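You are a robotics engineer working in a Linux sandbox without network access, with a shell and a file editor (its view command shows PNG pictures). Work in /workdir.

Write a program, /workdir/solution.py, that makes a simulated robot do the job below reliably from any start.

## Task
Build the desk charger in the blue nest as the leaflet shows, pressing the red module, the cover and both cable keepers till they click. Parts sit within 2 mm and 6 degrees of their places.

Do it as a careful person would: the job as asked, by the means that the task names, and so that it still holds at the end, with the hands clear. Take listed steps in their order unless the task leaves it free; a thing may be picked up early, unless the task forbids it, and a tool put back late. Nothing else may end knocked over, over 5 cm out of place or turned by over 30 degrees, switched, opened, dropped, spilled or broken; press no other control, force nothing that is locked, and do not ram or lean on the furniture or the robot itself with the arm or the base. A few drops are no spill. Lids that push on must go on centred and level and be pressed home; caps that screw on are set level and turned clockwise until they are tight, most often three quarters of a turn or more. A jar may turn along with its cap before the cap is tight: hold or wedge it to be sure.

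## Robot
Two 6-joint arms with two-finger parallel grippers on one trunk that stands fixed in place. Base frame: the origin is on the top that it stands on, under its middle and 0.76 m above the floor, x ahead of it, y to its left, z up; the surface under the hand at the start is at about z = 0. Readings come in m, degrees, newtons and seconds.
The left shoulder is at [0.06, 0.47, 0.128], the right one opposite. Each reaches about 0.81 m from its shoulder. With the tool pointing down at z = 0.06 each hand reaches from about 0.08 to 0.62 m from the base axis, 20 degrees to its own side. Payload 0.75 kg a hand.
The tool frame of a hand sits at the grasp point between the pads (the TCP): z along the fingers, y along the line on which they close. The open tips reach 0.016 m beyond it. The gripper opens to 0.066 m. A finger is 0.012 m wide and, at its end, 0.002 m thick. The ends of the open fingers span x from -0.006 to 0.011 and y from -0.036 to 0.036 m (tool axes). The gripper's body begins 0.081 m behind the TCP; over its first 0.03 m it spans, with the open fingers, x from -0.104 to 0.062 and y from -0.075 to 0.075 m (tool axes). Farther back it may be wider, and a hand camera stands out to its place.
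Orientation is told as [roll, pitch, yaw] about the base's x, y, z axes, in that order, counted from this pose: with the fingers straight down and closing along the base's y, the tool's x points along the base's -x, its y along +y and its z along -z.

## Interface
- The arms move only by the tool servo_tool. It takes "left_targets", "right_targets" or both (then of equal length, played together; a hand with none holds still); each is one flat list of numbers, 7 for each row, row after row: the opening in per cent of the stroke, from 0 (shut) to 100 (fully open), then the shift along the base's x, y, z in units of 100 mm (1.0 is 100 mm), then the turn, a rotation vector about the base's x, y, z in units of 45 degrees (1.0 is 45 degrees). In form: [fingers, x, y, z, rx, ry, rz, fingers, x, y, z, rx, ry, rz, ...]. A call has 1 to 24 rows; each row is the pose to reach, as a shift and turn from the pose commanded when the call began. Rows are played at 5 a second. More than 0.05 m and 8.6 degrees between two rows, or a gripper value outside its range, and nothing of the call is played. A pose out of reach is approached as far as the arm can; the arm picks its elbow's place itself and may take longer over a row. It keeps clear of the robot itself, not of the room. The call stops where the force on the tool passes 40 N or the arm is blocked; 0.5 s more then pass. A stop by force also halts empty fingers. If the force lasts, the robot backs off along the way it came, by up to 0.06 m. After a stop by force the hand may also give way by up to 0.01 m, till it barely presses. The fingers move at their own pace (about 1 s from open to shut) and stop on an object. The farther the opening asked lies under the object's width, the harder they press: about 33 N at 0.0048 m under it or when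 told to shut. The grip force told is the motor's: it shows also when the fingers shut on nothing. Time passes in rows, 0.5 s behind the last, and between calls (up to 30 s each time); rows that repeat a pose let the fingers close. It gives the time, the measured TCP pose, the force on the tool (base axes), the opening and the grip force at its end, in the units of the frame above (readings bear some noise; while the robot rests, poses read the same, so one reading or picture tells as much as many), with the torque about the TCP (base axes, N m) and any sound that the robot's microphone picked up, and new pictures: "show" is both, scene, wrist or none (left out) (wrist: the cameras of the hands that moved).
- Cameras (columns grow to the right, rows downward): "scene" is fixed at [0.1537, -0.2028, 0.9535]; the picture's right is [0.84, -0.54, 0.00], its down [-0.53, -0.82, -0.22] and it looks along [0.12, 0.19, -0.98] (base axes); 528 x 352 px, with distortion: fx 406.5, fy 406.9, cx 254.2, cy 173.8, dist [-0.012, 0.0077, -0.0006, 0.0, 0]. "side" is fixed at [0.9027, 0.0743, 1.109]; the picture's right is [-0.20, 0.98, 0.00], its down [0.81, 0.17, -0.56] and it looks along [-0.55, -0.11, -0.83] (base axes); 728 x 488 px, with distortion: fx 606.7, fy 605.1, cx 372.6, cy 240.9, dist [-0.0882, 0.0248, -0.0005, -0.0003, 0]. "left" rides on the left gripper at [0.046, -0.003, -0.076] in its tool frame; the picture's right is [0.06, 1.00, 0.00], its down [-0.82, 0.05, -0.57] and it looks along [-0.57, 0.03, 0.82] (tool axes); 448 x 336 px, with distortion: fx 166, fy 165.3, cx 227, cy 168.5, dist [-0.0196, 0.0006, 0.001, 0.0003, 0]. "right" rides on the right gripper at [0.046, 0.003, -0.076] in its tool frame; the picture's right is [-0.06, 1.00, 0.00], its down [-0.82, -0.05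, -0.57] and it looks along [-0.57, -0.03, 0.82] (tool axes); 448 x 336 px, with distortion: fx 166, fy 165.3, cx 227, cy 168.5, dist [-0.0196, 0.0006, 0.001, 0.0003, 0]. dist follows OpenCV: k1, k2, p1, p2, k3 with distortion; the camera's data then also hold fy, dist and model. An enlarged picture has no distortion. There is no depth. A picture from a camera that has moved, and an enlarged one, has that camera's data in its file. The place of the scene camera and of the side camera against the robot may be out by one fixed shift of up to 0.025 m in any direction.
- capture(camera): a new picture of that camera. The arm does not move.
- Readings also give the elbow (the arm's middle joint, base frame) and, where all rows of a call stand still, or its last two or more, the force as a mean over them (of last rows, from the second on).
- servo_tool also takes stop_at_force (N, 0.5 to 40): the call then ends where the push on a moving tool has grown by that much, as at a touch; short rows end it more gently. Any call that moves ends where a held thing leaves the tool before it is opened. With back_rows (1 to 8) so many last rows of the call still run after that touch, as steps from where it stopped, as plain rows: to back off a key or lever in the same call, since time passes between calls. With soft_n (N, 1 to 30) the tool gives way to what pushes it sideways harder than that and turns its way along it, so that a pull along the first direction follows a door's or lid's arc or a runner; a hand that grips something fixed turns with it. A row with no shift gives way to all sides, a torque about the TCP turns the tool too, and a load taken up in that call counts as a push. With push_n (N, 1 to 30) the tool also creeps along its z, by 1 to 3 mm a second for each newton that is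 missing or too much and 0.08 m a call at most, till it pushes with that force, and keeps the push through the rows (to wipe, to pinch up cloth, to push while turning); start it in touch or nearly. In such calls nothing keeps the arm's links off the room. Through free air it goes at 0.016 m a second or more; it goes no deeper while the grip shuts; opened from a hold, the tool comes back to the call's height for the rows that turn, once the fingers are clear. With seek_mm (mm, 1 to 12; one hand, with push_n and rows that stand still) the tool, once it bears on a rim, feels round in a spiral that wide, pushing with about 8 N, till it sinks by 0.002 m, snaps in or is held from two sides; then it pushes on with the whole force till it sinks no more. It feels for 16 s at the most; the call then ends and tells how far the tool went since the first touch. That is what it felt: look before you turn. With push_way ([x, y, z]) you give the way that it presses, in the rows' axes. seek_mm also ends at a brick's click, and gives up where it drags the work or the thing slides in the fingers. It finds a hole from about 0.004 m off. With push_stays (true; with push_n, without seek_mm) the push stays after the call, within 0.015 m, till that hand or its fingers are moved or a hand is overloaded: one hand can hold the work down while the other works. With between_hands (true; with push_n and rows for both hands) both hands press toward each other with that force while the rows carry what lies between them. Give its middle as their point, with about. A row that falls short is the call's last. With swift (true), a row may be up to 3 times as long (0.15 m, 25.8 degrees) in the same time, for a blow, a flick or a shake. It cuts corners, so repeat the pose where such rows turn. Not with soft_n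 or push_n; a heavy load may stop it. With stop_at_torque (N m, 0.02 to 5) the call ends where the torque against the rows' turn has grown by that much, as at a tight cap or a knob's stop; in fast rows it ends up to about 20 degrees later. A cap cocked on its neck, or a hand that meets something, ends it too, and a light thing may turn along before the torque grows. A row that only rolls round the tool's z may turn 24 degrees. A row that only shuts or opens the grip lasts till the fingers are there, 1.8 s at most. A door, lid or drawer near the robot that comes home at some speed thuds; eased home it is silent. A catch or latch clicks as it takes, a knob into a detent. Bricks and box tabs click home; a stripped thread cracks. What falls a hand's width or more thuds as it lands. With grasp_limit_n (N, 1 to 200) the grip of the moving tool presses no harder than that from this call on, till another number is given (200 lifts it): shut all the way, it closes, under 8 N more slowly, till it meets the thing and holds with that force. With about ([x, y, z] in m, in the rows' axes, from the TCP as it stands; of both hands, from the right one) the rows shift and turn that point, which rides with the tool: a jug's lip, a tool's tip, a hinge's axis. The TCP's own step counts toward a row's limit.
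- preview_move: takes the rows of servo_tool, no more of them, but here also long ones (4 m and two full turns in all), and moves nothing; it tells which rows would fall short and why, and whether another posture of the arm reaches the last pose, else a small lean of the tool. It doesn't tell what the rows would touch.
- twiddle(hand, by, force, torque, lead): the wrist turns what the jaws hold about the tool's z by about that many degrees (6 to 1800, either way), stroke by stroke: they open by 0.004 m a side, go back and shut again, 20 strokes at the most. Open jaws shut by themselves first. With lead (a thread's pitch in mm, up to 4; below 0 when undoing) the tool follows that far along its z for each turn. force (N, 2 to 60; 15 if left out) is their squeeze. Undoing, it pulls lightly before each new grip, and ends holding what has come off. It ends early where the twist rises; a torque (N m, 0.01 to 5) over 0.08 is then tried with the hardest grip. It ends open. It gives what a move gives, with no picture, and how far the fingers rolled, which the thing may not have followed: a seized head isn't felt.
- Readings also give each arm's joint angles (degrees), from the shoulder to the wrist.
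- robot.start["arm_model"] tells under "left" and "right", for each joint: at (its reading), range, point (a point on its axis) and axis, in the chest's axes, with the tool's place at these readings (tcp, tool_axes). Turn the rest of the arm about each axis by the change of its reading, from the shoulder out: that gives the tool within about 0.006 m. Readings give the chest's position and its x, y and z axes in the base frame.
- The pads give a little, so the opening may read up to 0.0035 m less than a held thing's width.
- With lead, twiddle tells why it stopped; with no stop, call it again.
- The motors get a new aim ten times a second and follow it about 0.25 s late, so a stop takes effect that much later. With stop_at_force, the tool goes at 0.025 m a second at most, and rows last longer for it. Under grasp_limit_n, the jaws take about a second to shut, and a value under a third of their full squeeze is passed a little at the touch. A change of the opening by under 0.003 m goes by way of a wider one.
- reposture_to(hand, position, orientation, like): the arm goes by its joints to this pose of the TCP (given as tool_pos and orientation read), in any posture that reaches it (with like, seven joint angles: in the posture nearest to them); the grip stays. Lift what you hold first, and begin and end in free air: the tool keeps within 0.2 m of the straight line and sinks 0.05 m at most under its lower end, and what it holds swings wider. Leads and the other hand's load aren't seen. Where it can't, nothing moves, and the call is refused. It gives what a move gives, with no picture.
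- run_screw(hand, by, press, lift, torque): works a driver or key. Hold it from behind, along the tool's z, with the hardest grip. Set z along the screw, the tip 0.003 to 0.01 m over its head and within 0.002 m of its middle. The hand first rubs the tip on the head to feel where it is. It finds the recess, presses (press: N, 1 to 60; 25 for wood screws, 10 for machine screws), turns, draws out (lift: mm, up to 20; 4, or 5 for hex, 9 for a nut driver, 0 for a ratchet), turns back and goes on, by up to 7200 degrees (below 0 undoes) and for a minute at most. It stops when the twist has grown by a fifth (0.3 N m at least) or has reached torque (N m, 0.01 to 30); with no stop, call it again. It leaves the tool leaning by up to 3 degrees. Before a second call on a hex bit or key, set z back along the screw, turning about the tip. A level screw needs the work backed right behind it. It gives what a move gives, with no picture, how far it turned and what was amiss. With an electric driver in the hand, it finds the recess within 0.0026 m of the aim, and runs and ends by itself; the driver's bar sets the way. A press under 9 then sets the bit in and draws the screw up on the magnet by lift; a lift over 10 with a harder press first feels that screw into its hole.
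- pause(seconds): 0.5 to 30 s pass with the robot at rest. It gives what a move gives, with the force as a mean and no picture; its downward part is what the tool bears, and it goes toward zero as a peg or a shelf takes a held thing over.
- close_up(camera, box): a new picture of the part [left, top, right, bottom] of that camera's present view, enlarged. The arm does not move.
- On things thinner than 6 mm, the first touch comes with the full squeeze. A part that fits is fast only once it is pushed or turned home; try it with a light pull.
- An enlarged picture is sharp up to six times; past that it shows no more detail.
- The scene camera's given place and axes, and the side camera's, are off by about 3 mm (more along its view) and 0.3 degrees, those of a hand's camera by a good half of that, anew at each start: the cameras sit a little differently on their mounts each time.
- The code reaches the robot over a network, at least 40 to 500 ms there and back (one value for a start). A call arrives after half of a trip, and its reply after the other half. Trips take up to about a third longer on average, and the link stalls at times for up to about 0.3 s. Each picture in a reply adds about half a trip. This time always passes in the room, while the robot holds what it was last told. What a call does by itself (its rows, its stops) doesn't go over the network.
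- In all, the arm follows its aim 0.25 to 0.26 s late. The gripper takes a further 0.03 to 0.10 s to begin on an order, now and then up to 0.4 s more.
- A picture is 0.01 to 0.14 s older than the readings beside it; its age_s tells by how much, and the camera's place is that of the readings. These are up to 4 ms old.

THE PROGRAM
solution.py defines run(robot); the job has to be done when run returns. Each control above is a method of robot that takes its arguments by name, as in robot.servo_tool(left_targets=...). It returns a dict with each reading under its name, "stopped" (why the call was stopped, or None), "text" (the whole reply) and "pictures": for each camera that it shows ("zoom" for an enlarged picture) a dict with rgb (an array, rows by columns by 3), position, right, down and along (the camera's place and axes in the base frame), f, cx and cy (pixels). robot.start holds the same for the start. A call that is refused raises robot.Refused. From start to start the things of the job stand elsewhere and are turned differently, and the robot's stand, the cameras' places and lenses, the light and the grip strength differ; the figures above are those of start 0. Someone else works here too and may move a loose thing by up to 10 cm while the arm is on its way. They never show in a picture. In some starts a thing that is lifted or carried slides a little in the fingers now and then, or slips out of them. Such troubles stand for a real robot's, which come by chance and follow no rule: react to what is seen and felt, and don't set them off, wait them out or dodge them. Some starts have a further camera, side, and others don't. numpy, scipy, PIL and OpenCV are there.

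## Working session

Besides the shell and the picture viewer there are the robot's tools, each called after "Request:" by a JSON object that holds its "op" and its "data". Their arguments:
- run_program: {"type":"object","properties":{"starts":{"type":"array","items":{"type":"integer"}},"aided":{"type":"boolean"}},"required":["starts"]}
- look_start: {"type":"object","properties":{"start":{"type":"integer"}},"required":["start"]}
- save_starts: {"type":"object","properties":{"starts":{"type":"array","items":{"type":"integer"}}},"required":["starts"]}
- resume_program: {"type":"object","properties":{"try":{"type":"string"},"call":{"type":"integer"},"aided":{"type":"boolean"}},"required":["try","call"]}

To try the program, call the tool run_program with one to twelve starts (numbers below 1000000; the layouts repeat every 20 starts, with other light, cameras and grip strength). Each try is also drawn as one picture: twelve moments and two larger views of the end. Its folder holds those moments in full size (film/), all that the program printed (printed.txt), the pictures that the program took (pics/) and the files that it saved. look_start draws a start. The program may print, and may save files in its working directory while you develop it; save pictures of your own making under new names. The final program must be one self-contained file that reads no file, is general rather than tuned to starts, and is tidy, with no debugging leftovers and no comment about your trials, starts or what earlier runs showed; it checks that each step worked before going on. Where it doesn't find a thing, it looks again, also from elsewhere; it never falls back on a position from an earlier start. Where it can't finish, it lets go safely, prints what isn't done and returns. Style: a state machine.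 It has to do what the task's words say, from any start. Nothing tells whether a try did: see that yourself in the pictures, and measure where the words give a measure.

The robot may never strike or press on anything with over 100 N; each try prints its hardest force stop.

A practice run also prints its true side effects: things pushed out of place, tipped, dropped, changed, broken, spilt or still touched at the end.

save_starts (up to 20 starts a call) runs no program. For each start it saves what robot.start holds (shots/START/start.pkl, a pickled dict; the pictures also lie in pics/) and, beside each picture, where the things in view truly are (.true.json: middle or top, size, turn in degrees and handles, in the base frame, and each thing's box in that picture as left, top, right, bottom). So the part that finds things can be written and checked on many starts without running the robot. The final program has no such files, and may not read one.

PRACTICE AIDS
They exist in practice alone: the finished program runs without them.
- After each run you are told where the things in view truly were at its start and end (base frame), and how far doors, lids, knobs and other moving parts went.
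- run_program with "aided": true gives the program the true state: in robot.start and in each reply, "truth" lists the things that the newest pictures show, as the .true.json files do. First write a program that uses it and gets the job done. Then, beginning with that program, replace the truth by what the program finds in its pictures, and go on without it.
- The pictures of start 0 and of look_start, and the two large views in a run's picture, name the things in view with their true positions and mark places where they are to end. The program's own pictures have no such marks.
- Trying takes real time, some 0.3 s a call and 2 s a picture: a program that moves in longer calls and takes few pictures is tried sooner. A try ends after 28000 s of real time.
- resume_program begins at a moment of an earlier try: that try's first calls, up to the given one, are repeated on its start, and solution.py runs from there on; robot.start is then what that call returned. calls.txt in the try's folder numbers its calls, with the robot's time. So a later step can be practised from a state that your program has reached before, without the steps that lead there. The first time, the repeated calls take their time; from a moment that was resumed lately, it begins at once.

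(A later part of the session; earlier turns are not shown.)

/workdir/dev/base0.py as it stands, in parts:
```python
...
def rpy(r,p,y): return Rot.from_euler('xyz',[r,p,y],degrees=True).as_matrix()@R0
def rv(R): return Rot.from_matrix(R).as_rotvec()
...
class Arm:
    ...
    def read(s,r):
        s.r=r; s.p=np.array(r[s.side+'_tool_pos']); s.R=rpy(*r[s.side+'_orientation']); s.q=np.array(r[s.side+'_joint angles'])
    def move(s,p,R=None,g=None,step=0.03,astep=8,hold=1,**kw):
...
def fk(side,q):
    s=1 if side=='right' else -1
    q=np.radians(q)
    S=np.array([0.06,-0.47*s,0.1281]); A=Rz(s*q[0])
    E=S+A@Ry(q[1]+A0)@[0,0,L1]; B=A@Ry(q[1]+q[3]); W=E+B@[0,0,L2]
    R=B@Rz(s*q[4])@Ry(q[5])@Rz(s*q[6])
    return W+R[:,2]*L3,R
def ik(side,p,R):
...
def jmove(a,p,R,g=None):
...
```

View /workdir/pics/z.png

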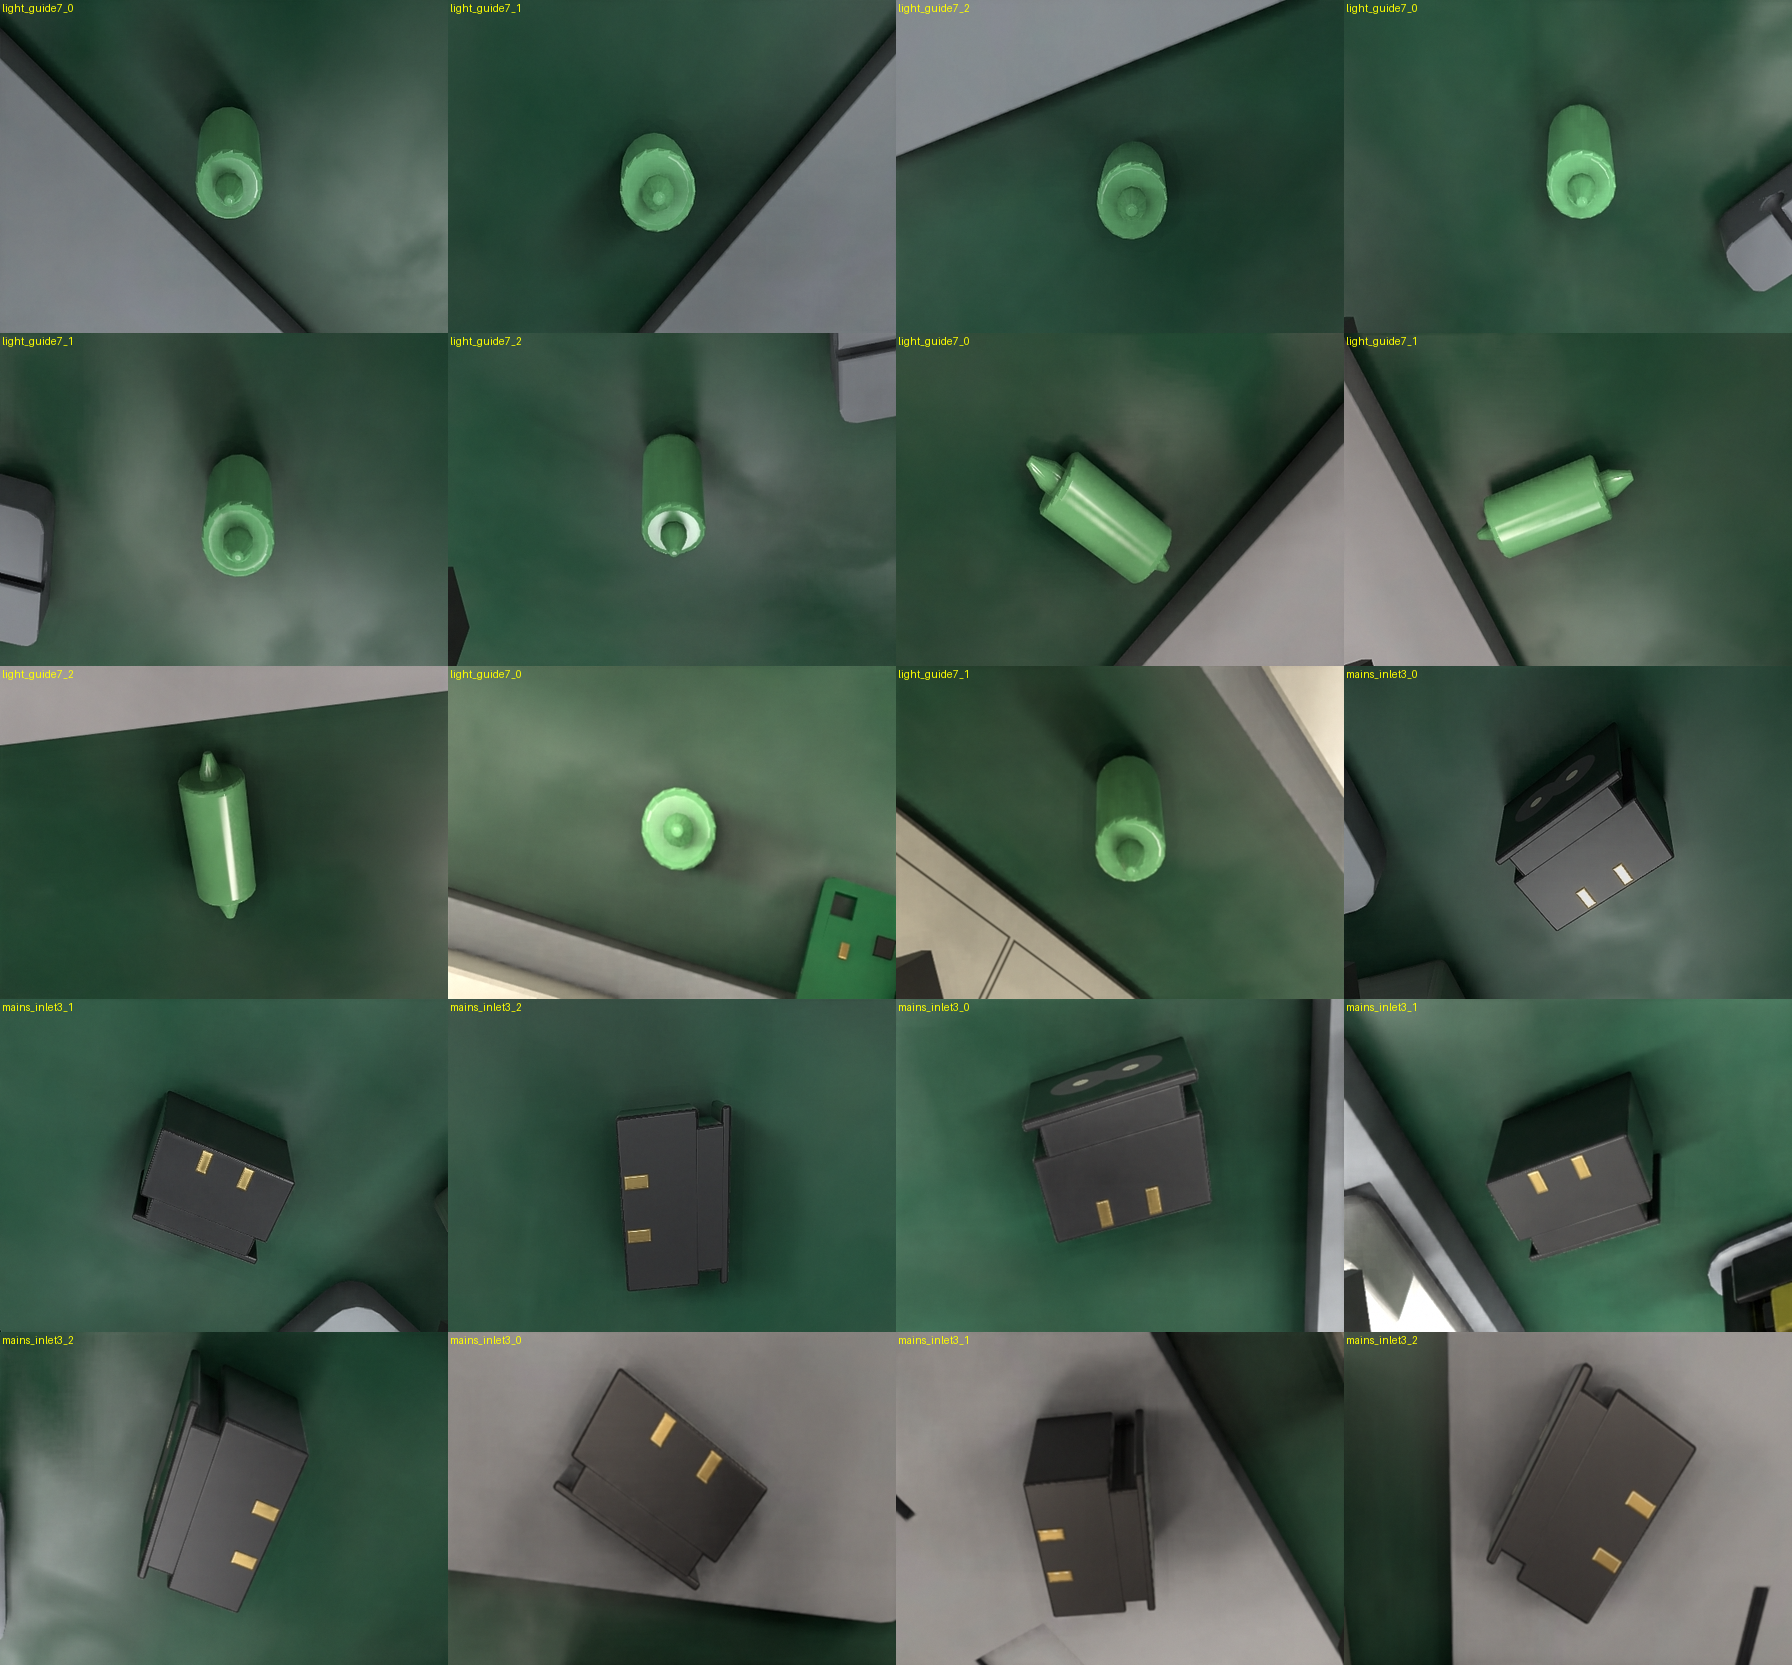

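View /workdir/pics/y.png

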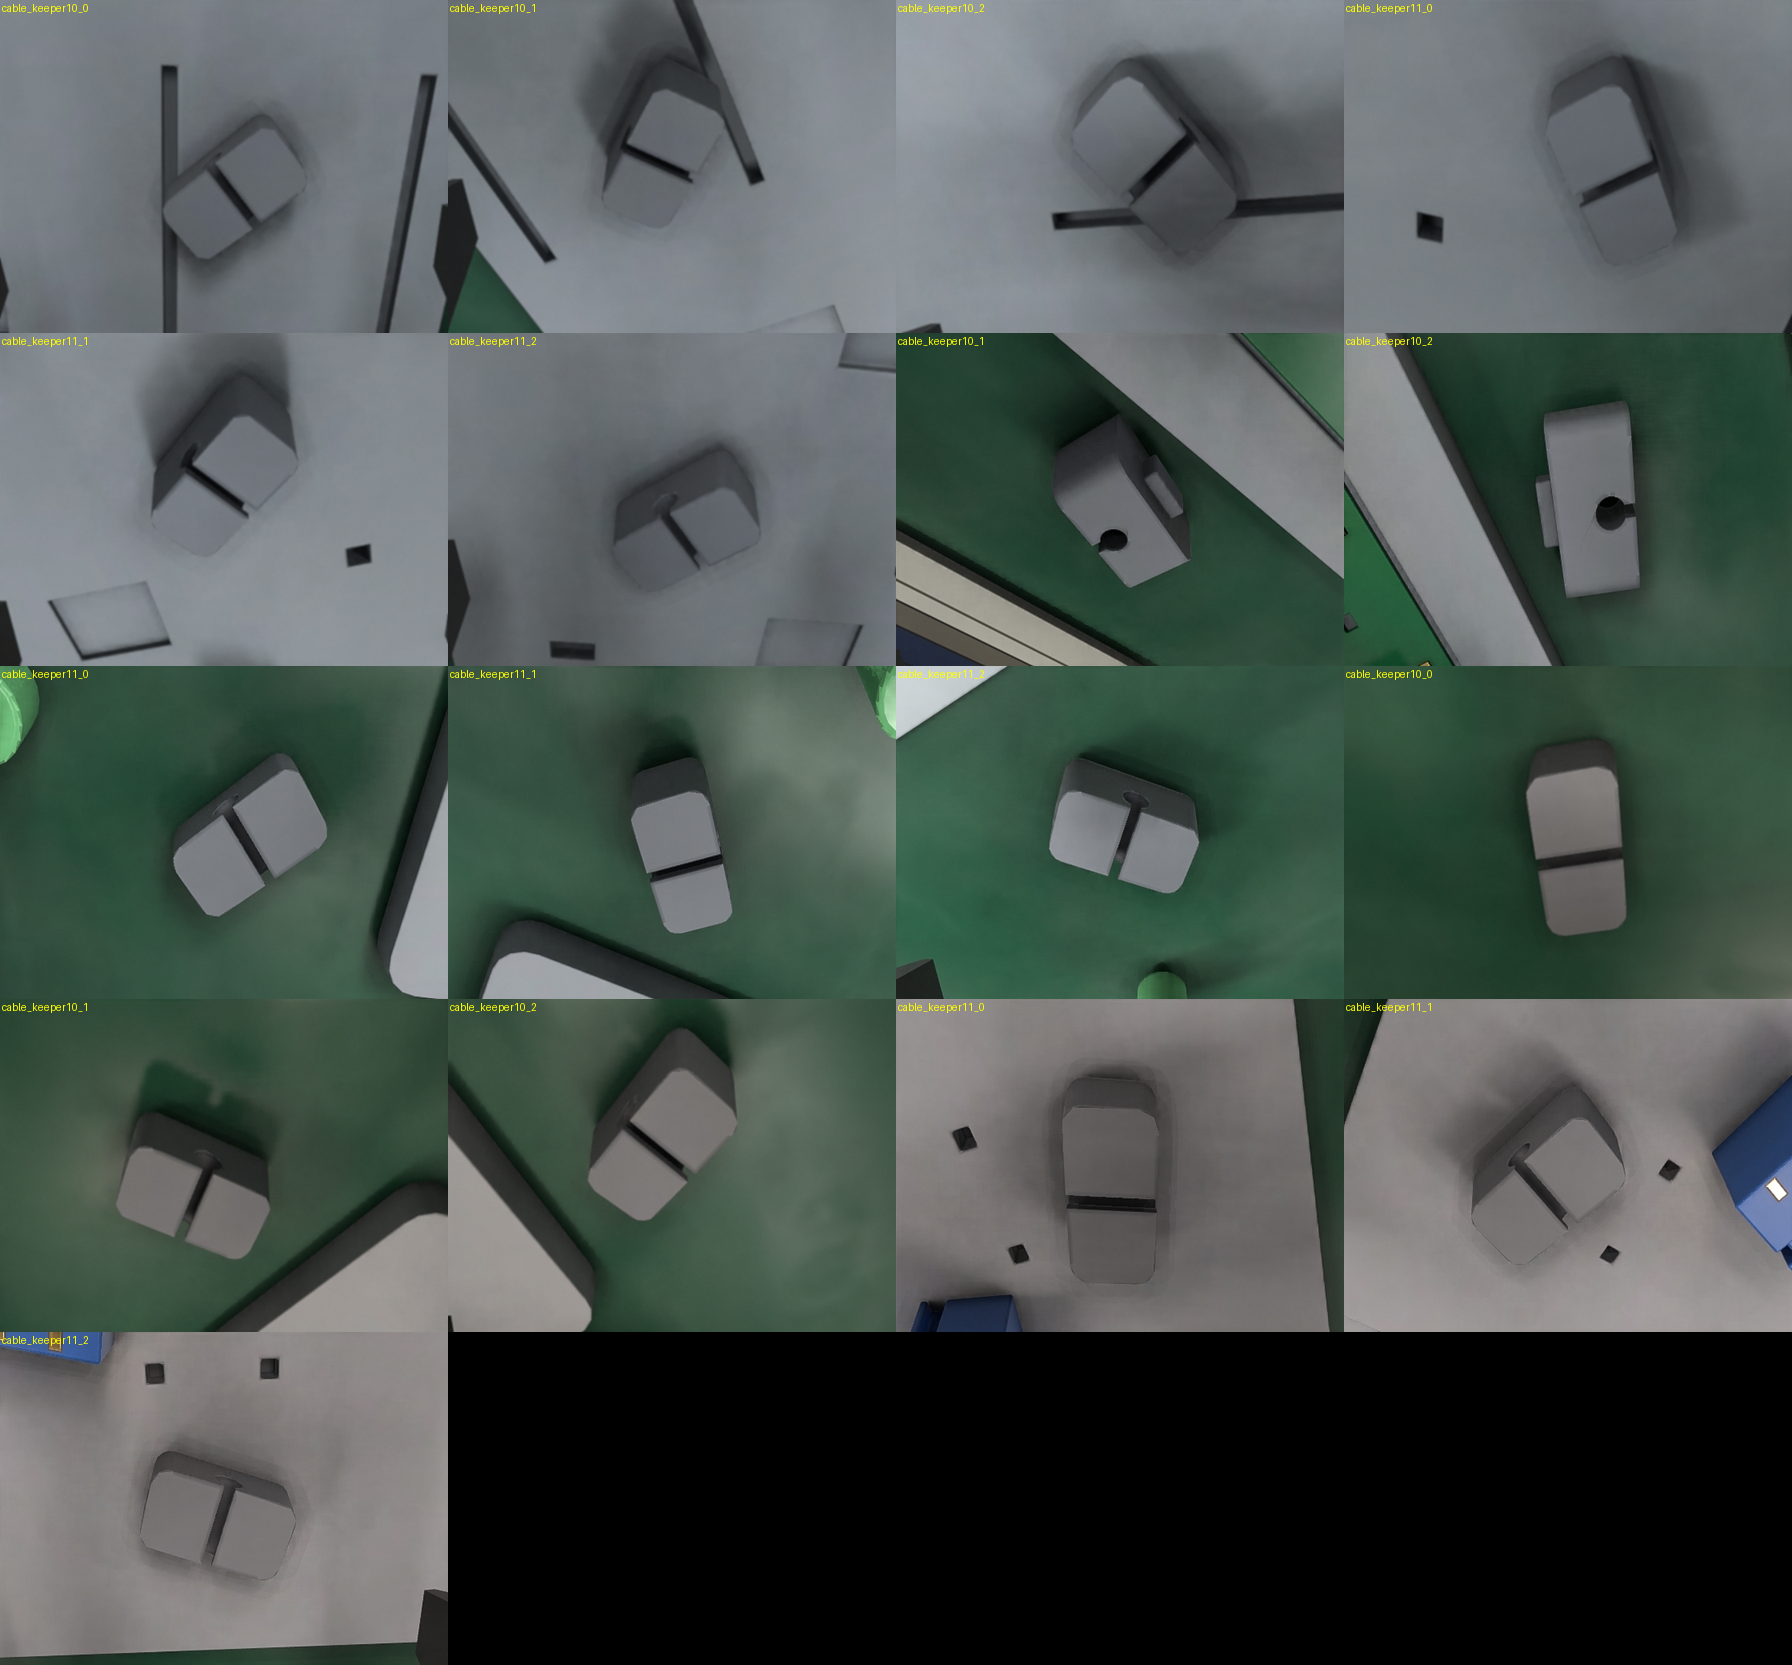

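View /workdir/pics/x.png

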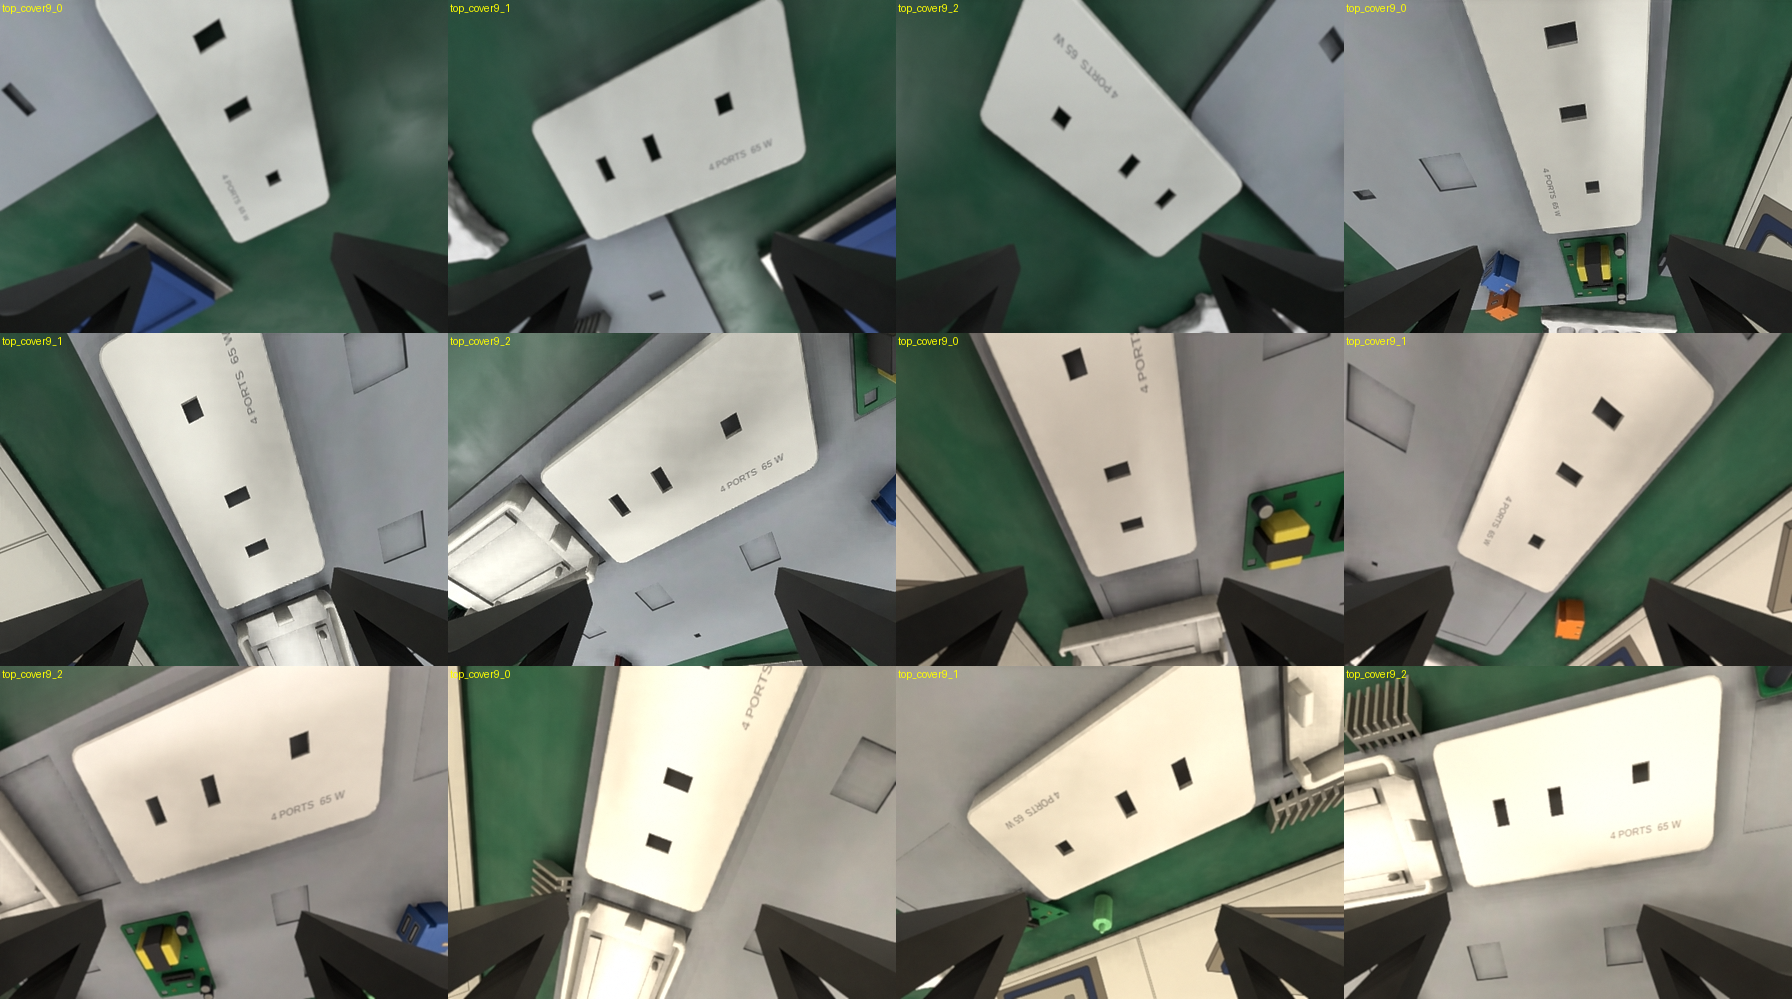

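```bash
cd /workdir && cat > dev/e3.py <<'E'
LOG=[]
def rec(tag,a):
    r=a.r; s=a.side
    LOG.append(dict(tag=tag,side=s,cp=a.cp.copy(),cR=a.cR.copy(),p=a.p.copy(),R=a.R.copy(),q=a.q.copy(),F=np.array(r[s+'_ft_force']),M=np.array(r[s+'_ft_torque']),t=r['clock'],stopped=r.get('stopped'),text=r.get('text')))
def qgo(a,q,tag,rows=1,**kw):
    p,R=fk(a.side,q); n=max(rows,int(np.ceil(max(np.linalg.norm(p-a.cp)/0.03,np.degrees(np.linalg.norm(rv(R@a.cR.T)))/8))))
    d=p-a.cp; w=rv(R@a.cR.T)
    rws=[[a.g,*(d*i/n*10),*(np.degrees(w)*i/n/45)] for i in range(1,n+1)]
    r=a.robot.servo_tool(**{a.side+'_targets':[float(x) for row in rws for x in row]},**kw)
    a.cp,a.cR=p,R; a.read(r); rec(tag,a); return r
def run(robot):
    T=robot.start['truth']; nest=[t for t in T if t['name']=='assembly nest'][0]
    side='left' if nest['centre'][1]>0 else 'right'; other='left' if side=='right' else 'right'
    b=Arm(robot,other); jmove(b,*fk(other,ik(other,b.p+[0,0.1 if other=='left' else -0.1,0.05],b.R)))
    a=Arm(robot,side); rec('start',a)
    a.move(a.cp,hold=2); rec('still',a)
    c=np.array(nest['centre']); s=1 if side=='right' else -1
    P=np.array([c[0],c[1],0.09]); 
    r=robot.reposture_to(hand=side,position=[float(x) for x in P],orientation=[0,0,s*60.]); print(r['text'])
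    a.read(r); a.cp=P.copy(); a.cR=rpy(0,0,s*60); rec('repost',a)
    a.move(a.cp,g=0,hold=5); rec('still',a)
    q0=ik(side,a.cp,a.cR); e=np.array([1,1,0,1,1,1,1.])
    for x in list(np.arange(0,3.01,.25))+list(np.arange(2.75,-3.01,-.25))+list(np.arange(-2.75,0.01,.25)):
        qgo(a,q0+e*x*np.array([1,.7,0,-.7,1,1,1]),'sweep')
    a.read(robot.pause(seconds=2)); rec('pause',a)
    rng=np.random.default_rng(0)
    for i in range(16):
        qgo(a,q0+e*rng.uniform(-2.5,2.5,7),'rand',rows=1+i%3)
        if i%2: a.read(robot.pause(seconds=1)); rec('pause',a)
    for z in [0.06,0.05]+list(np.arange(0.044,-0.03,-0.004)):
        r=qgo(a,ik(side,np.array([c[0],c[1],z]),rpy(0,0,s*60)),'press')
        if r['stopped']: print(r['text']); a.cp=a.p.copy(); a.cR=a.R.copy(); break
    for i in range(14):
        qgo(a,ik(side,a.cp+[0,0,0.005],a.cR),'lift')
    print(a.r['text'])
    pickle.dump(LOG,open('e3.pkl','wb'))
E
cat dev/base0.py dev/e3.py > solution.py
```

```text
(no output)
```

Request:
{"op": "run_program", "data": {"starts": [0,3], "aided": true}}

```text
start 0: the program ran to its end; ended at 100 s after 103 calls; force stops 1, the hardest at 45 N; side effects: none; picture: runs/008_start0/film.png
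truly, at the start (base frame, m): assembly nest middle [0.19, -0.075, 0.011], turned -76.0 degrees; lower housing middle [0.46, 0.158, 0.021], turned 179.0 degrees; main board middle [0.517, -0.119, 0.018], turned -81.0 degrees; mains inlet middle [0.254, 0.15, 0.011], turned 110.0 degrees; blue port block middle [0.517, -0.065, 0.009], turned 6.0 degrees; orange port block middle [0.362, 0.066, 0.023], turned 162.0 degrees; cooling block middle [0.379, -0.142, 0.021], turned -90.0 degrees; light guide middle [0.277, 0.058, 0.016], turned 4.0 degrees; control module middle [0.202, 0.063, 0.003], turned -66.0 degrees; top cover middle [0.277, -0.224, 0.013], turned 178.0 degrees; cable keeper middle [0.445, -0.027, 0.02], turned -50.0 degrees; cable keeper middle [0.348, -0.014, 0.02], turned 127.0 degrees; feeder side door middle [0.445, -0.459, 0.271], turned to 0.0 degrees (shut 0.0, open 110.0); kit tray middle [0.395, -0.022, 0.006], turned -90.0 degrees; closing jig middle [0.33, 0.22, 0.021], turned -90.0 degrees; torn foam tray middle [0.446, -0.294, 0.01], turned -105.0 degrees
truly, at the end (base frame, m): assembly nest middle [0.19, -0.075, 0.011], turned -76.0 degrees; lower housing middle [0.46, 0.158, 0.021], turned 179.0 degrees; main board middle [0.517, -0.119, 0.018], turned -81.0 degrees; mains inlet middle [0.254, 0.15, 0.011], turned 110.0 degrees; blue port block middle [0.517, -0.065, 0.009], turned 6.0 degrees; orange port block middle [0.362, 0.066, 0.023], turned 162.0 degrees; cooling block middle [0.379, -0.142, 0.021], turned -90.0 degrees; light guide middle [0.277, 0.058, 0.016], turned 4.0 degrees; control module middle [0.202, 0.063, 0.003], turned -66.0 degrees; top cover middle [0.277, -0.224, 0.013], turned 178.0 degrees; cable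 keeper middle [0.445, -0.027, 0.02], turned -50.0 degrees; cable keeper middle [0.348, -0.014, 0.02], turned 127.0 degrees; kit tray middle [0.395, -0.022, 0.006], turned -90.0 degrees; closing jig middle [0.33, 0.22, 0.021], turned -90.0 degrees; screwed charger board middle [0.475, 0.22, 0.02], turned -80.0 degrees; fitted charger board middle [0.291, 0.334, 0.01], turned -50.0 degrees
truly, parts that move: feeder side door turns from 0 (shut) to 110 (open) degrees: 0 at the start, 0 to 0 on the way, 0 at the end
clock: 4.2
left_tool_pos: [0.286, 0.1119, 0.2612]
left_orientation: [1.3, 0.9, -0.5]
left_ft_force: [7.3, -13.3, 5.8]
left_ft_torque: [0.01, 0.05, 0.06]
left_grip_width: 0.0661
left_finger_force: 0.2
left_joint angles: [57.7, 14.9, 0.0, 63.9, 0.1, 102.8, 57.2]
left_elbow: [0.132, 0.3564, 0.4023]
right_tool_pos: [0.1901, -0.0763, 0.0872]
right_orientation: [-0.1, 0.6, 59.6]
right_ft_force: [-0.5, 2.1, 4.0]
right_ft_torque: [-0.1, -0.06, -0.14]
right_grip_width: 0.0658
right_finger_force: 0.0
right_joint angles: [71.7, 15.8, 0.0, 96.4, 0.0, 68.4, 12.1]
right_elbow: [0.1038, -0.3351, 0.4002]
chest position: [-0.0001, -0.0, 0.1281]
chest axes: [[1.0, 0.0, 0.0], [0.0, 1.0, 0.0], [0.0, 0.0, 1.0]]
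clock: 88.4
left_tool_pos: [0.2859, 0.1147, 0.2647]
left_orientation: [1.0, 0.7, -0.4]
left_ft_force: [0.5, -1.4, 1.0]
left_ft_torque: [0.03, -0.02, 0.04]
left_grip_width: 0.0661
left_finger_force: 0.1
left_joint angles: [57.5, 14.2, 0.0, 64.2, 0.1, 102.8, 57.0]
left_elbow: [0.1316, 0.3592, 0.4048]
right_tool_pos: [0.186, -0.0755, 0.0315]
right_orientation: [0.5, -0.1, 60.3]
right_ft_force: [-2.2, -2.2, -0.3]
right_ft_torque: [0.17, 0.01, -0.14]
right_grip_width: 0.0002
right_finger_force: 0.0
right_joint angles: [72.1, 20.0, 0.0, 101.8, 0.6, 58.1, 11.4]
right_elbow: [0.1051, -0.3189, 0.3893]
right joints allow a turn about the tool's z of: [160.0, -180.0]
chest position: [-0.0001, -0.0, 0.1281]
chest axes: [[1.0, 0.0, 0.0], [0.0, 1.0, 0.0], [0.0, 0.0, 1.0]]
stops so far: 1, the hardest at 45 N
stopped in row 1 (right hand): the force on the tool passed its limit at 45 N (the readings are from after the stop); the commanded pose is now the measured one
clock: 99.8
left_tool_pos: [0.286, 0.1145, 0.2648]
left_orientation: [0.9, 0.6, -0.5]
left_ft_force: [-0.3, -1.0, 0.7]
left_ft_torque: [0.1, 0.08, -0.01]
left_grip_width: 0.0661
left_finger_force: 0.1
left_joint angles: [57.5, 14.2, 0.0, 64.2, 0.1, 102.7, 57.0]
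left_elbow: [0.1301, 0.3616, 0.4032]
right_tool_pos: [0.1868, -0.0777, 0.0934]
right_orientation: [0.0, 0.9, 60.5]
right_ft_force: [-0.5, -0.7, -4.8]
right_ft_torque: [0.14, 0.01, -0.1]
right_grip_width: 0.0002
right_finger_force: 0.0
right_joint angles: [72.0, 15.2, 0.0, 96.1, 0.2, 69.7, 11.4]
right_elbow: [0.0999, -0.3413, 0.4013]
right joints allow a turn about the tool's z of: [160.0, -180.0]
chest position: [-0.0001, -0.0, 0.1281]
chest axes: [[1.0, 0.0, 0.0], [0.0, 1.0, 0.0], [0.0, 0.0, 1.0]]
stops so far: 1, the hardest at 45 N

start 3: the program ran to its end; ended at 98 s after 102 calls; force stops 1, the hardest at 42 N; side effects: none; picture: runs/008_start3/film.png
truly, at the start (base frame, m): assembly nest middle [0.17, -0.093, 0.011], turned 160.0 degrees; lower housing middle [0.457, -0.01, 0.02], turned -90.0 degrees; main board middle [0.455, -0.25, 0.022], turned -90.0 degrees; mains inlet middle [0.437, 0.086, 0.011], turned -178.0 degrees; blue port block middle [0.384, -0.232, 0.023], turned 130.0 degrees; orange port block middle [0.371, -0.272, 0.023], turned 117.0 degrees; cooling block middle [0.521, 0.049, 0.005], turned -2.0 degrees; light guide middle [0.22, -0.257, 0.016], turned -73.0 degrees; control module middle [0.325, -0.002, 0.018], turned -90.0 degrees; top cover middle [0.457, -0.138, 0.018], turned -90.0 degrees; cable keeper middle [0.512, -0.251, 0.007], turned 164.0 degrees; cable keeper middle [0.262, -0.271, 0.008], turned -48.0 degrees; closing jig middle [0.33, 0.12, 0.021], turned -90.0 degrees; screwed charger board middle [0.475, 0.12, 0.02], turned -80.0 degrees; fitted charger board middle [0.291, 0.234, 0.01], turned -50.0 degrees; charger middle [0.3, 0.242, 0.01], turned -50.0 degrees
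truly, at the end (base frame, m): assembly nest middle [0.17, -0.093, 0.011], turned 160.0 degrees; lower housing middle [0.457, -0.01, 0.02], turned -90.0 degrees; main board middle [0.455, -0.25, 0.022], turned -90.0 degrees; mains inlet middle [0.437, 0.086, 0.011], turned -178.0 degrees; blue port block middle [0.384, -0.232, 0.023], turned 130.0 degrees; orange port block middle [0.371, -0.272, 0.023], turned 117.0 degrees; cooling block middle [0.521, 0.049, 0.005], turned -2.0 degrees; light guide middle [0.22, -0.257, 0.016], turned -73.0 degrees; control module middle [0.325, -0.002, 0.018], turned -90.0 degrees; top cover middle [0.457, -0.138, 0.018], turned -90.0 degrees; cable keeper middle [0.512, -0.251, 0.007], turned 164.0 degrees; cable keeper middle [0.262, -0.271, 0.008], turned -48.0 degrees; kit tray middle [0.395, -0.122, 0.006], turned -90.0 degrees; closing jig middle [0.33, 0.12, 0.021], turned -90.0 degrees; charger middle [0.3, 0.242, 0.01], turned -50.0 degrees; fitted charger board middle [0.291, 0.234, 0.01], turned -50.0 degrees
clock: 4.1
left_tool_pos: [0.3386, 0.1956, 0.2622]
left_orientation: [1.0, 1.0, -0.4]
left_ft_force: [6.5, -8.1, 3.2]
left_ft_torque: [0.03, -0.12, 0.15]
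left_grip_width: 0.0659
left_finger_force: 0.0
left_joint angles: [44.5, 7.8, 0.0, 73.7, 0.0, 100.1, 44.1]
left_elbow: [0.132, 0.3988, 0.4164]
right_tool_pos: [0.17, -0.0943, 0.0881]
right_orientation: [-0.1, 0.8, 59.4]
right_ft_force: [-0.4, 0.9, 3.4]
right_ft_torque: [-0.05, 0.08, -0.11]
right_grip_width: 0.0659
right_finger_force: 0.1
right_joint angles: [73.6, 11.9, 0.0, 102.0, 0.1, 66.9, 14.2]
right_elbow: [0.0957, -0.3538, 0.4098]
chest position: [-0.0001, -0.0001, 0.128]
chest axes: [[1.0, 0.0, 0.0], [0.0, 1.0, 0.0], [0.0, 0.0, 1.0]]
clock: 86.3
left_tool_pos: [0.338, 0.1984, 0.2644]
left_orientation: [0.8, 1.0, -0.4]
left_ft_force: [0.5, -0.4, 0.2]
left_ft_torque: [0.01, -0.02, 0.05]
left_grip_width: 0.0659
left_finger_force: 0.1
left_joint angles: [44.3, 7.2, 0.0, 74.0, 0.1, 100.1, 43.8]
left_elbow: [0.1291, 0.4015, 0.4196]
right_tool_pos: [0.1671, -0.0935, 0.0326]
right_orientation: [0.3, -0.1, 60.4]
right_ft_force: [-0.7, -1.3, 0.5]
right_ft_torque: [0.07, -0.06, -0.09]
right_grip_width: 0.0002
right_finger_force: 0.0
right_joint angles: [74.0, 16.3, 0.0, 107.4, 0.3, 56.1, 13.4]
right_elbow: [0.1006, -0.3368, 0.3988]
right joints allow a turn about the tool's z of: [160.0, -180.0]
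chest position: [-0.0001, -0.0001, 0.128]
chest axes: [[1.0, 0.0, 0.0], [0.0, 1.0, 0.0], [0.0, 0.0, 1.0]]
stops so far: 1, the hardest at 42 N
stopped in row 1 (right hand): the force on the tool passed its limit at 42 N (the readings are from after the stop); the commanded pose is now the measured one
clock: 97.5
left_tool_pos: [0.338, 0.1985, 0.2645]
left_orientation: [0.8, 0.9, -0.4]
left_ft_force: [-0.3, 0.1, 0.4]
left_ft_torque: [0.0, 0.0, 0.06]
left_grip_width: 0.0659
left_finger_force: 0.0
left_joint angles: [44.3, 7.1, 0.0, 74.0, 0.1, 100.1, 43.8]
left_elbow: [0.1291, 0.4015, 0.4196]
right_tool_pos: [0.1675, -0.095, 0.0942]
right_orientation: [-0.1, 1.1, 60.5]
right_ft_force: [-0.2, 1.1, -4.8]
right_ft_torque: [0.11, 0.0, -0.03]
right_grip_width: 0.0002
right_finger_force: 0.1
right_joint angles: [74.0, 11.4, 0.0, 101.5, 0.2, 68.3, 13.4]
right_elbow: [0.0942, -0.3581, 0.4076]
right joints allow a turn about the tool's z of: [160.0, -180.0]
chest position: [-0.0001, -0.0001, 0.128]
chest axes: [[1.0, 0.0, 0.0], [0.0, 1.0, 0.0], [0.0, 0.0, 1.0]]
stops so far: 1, the hardest at 42 N
```

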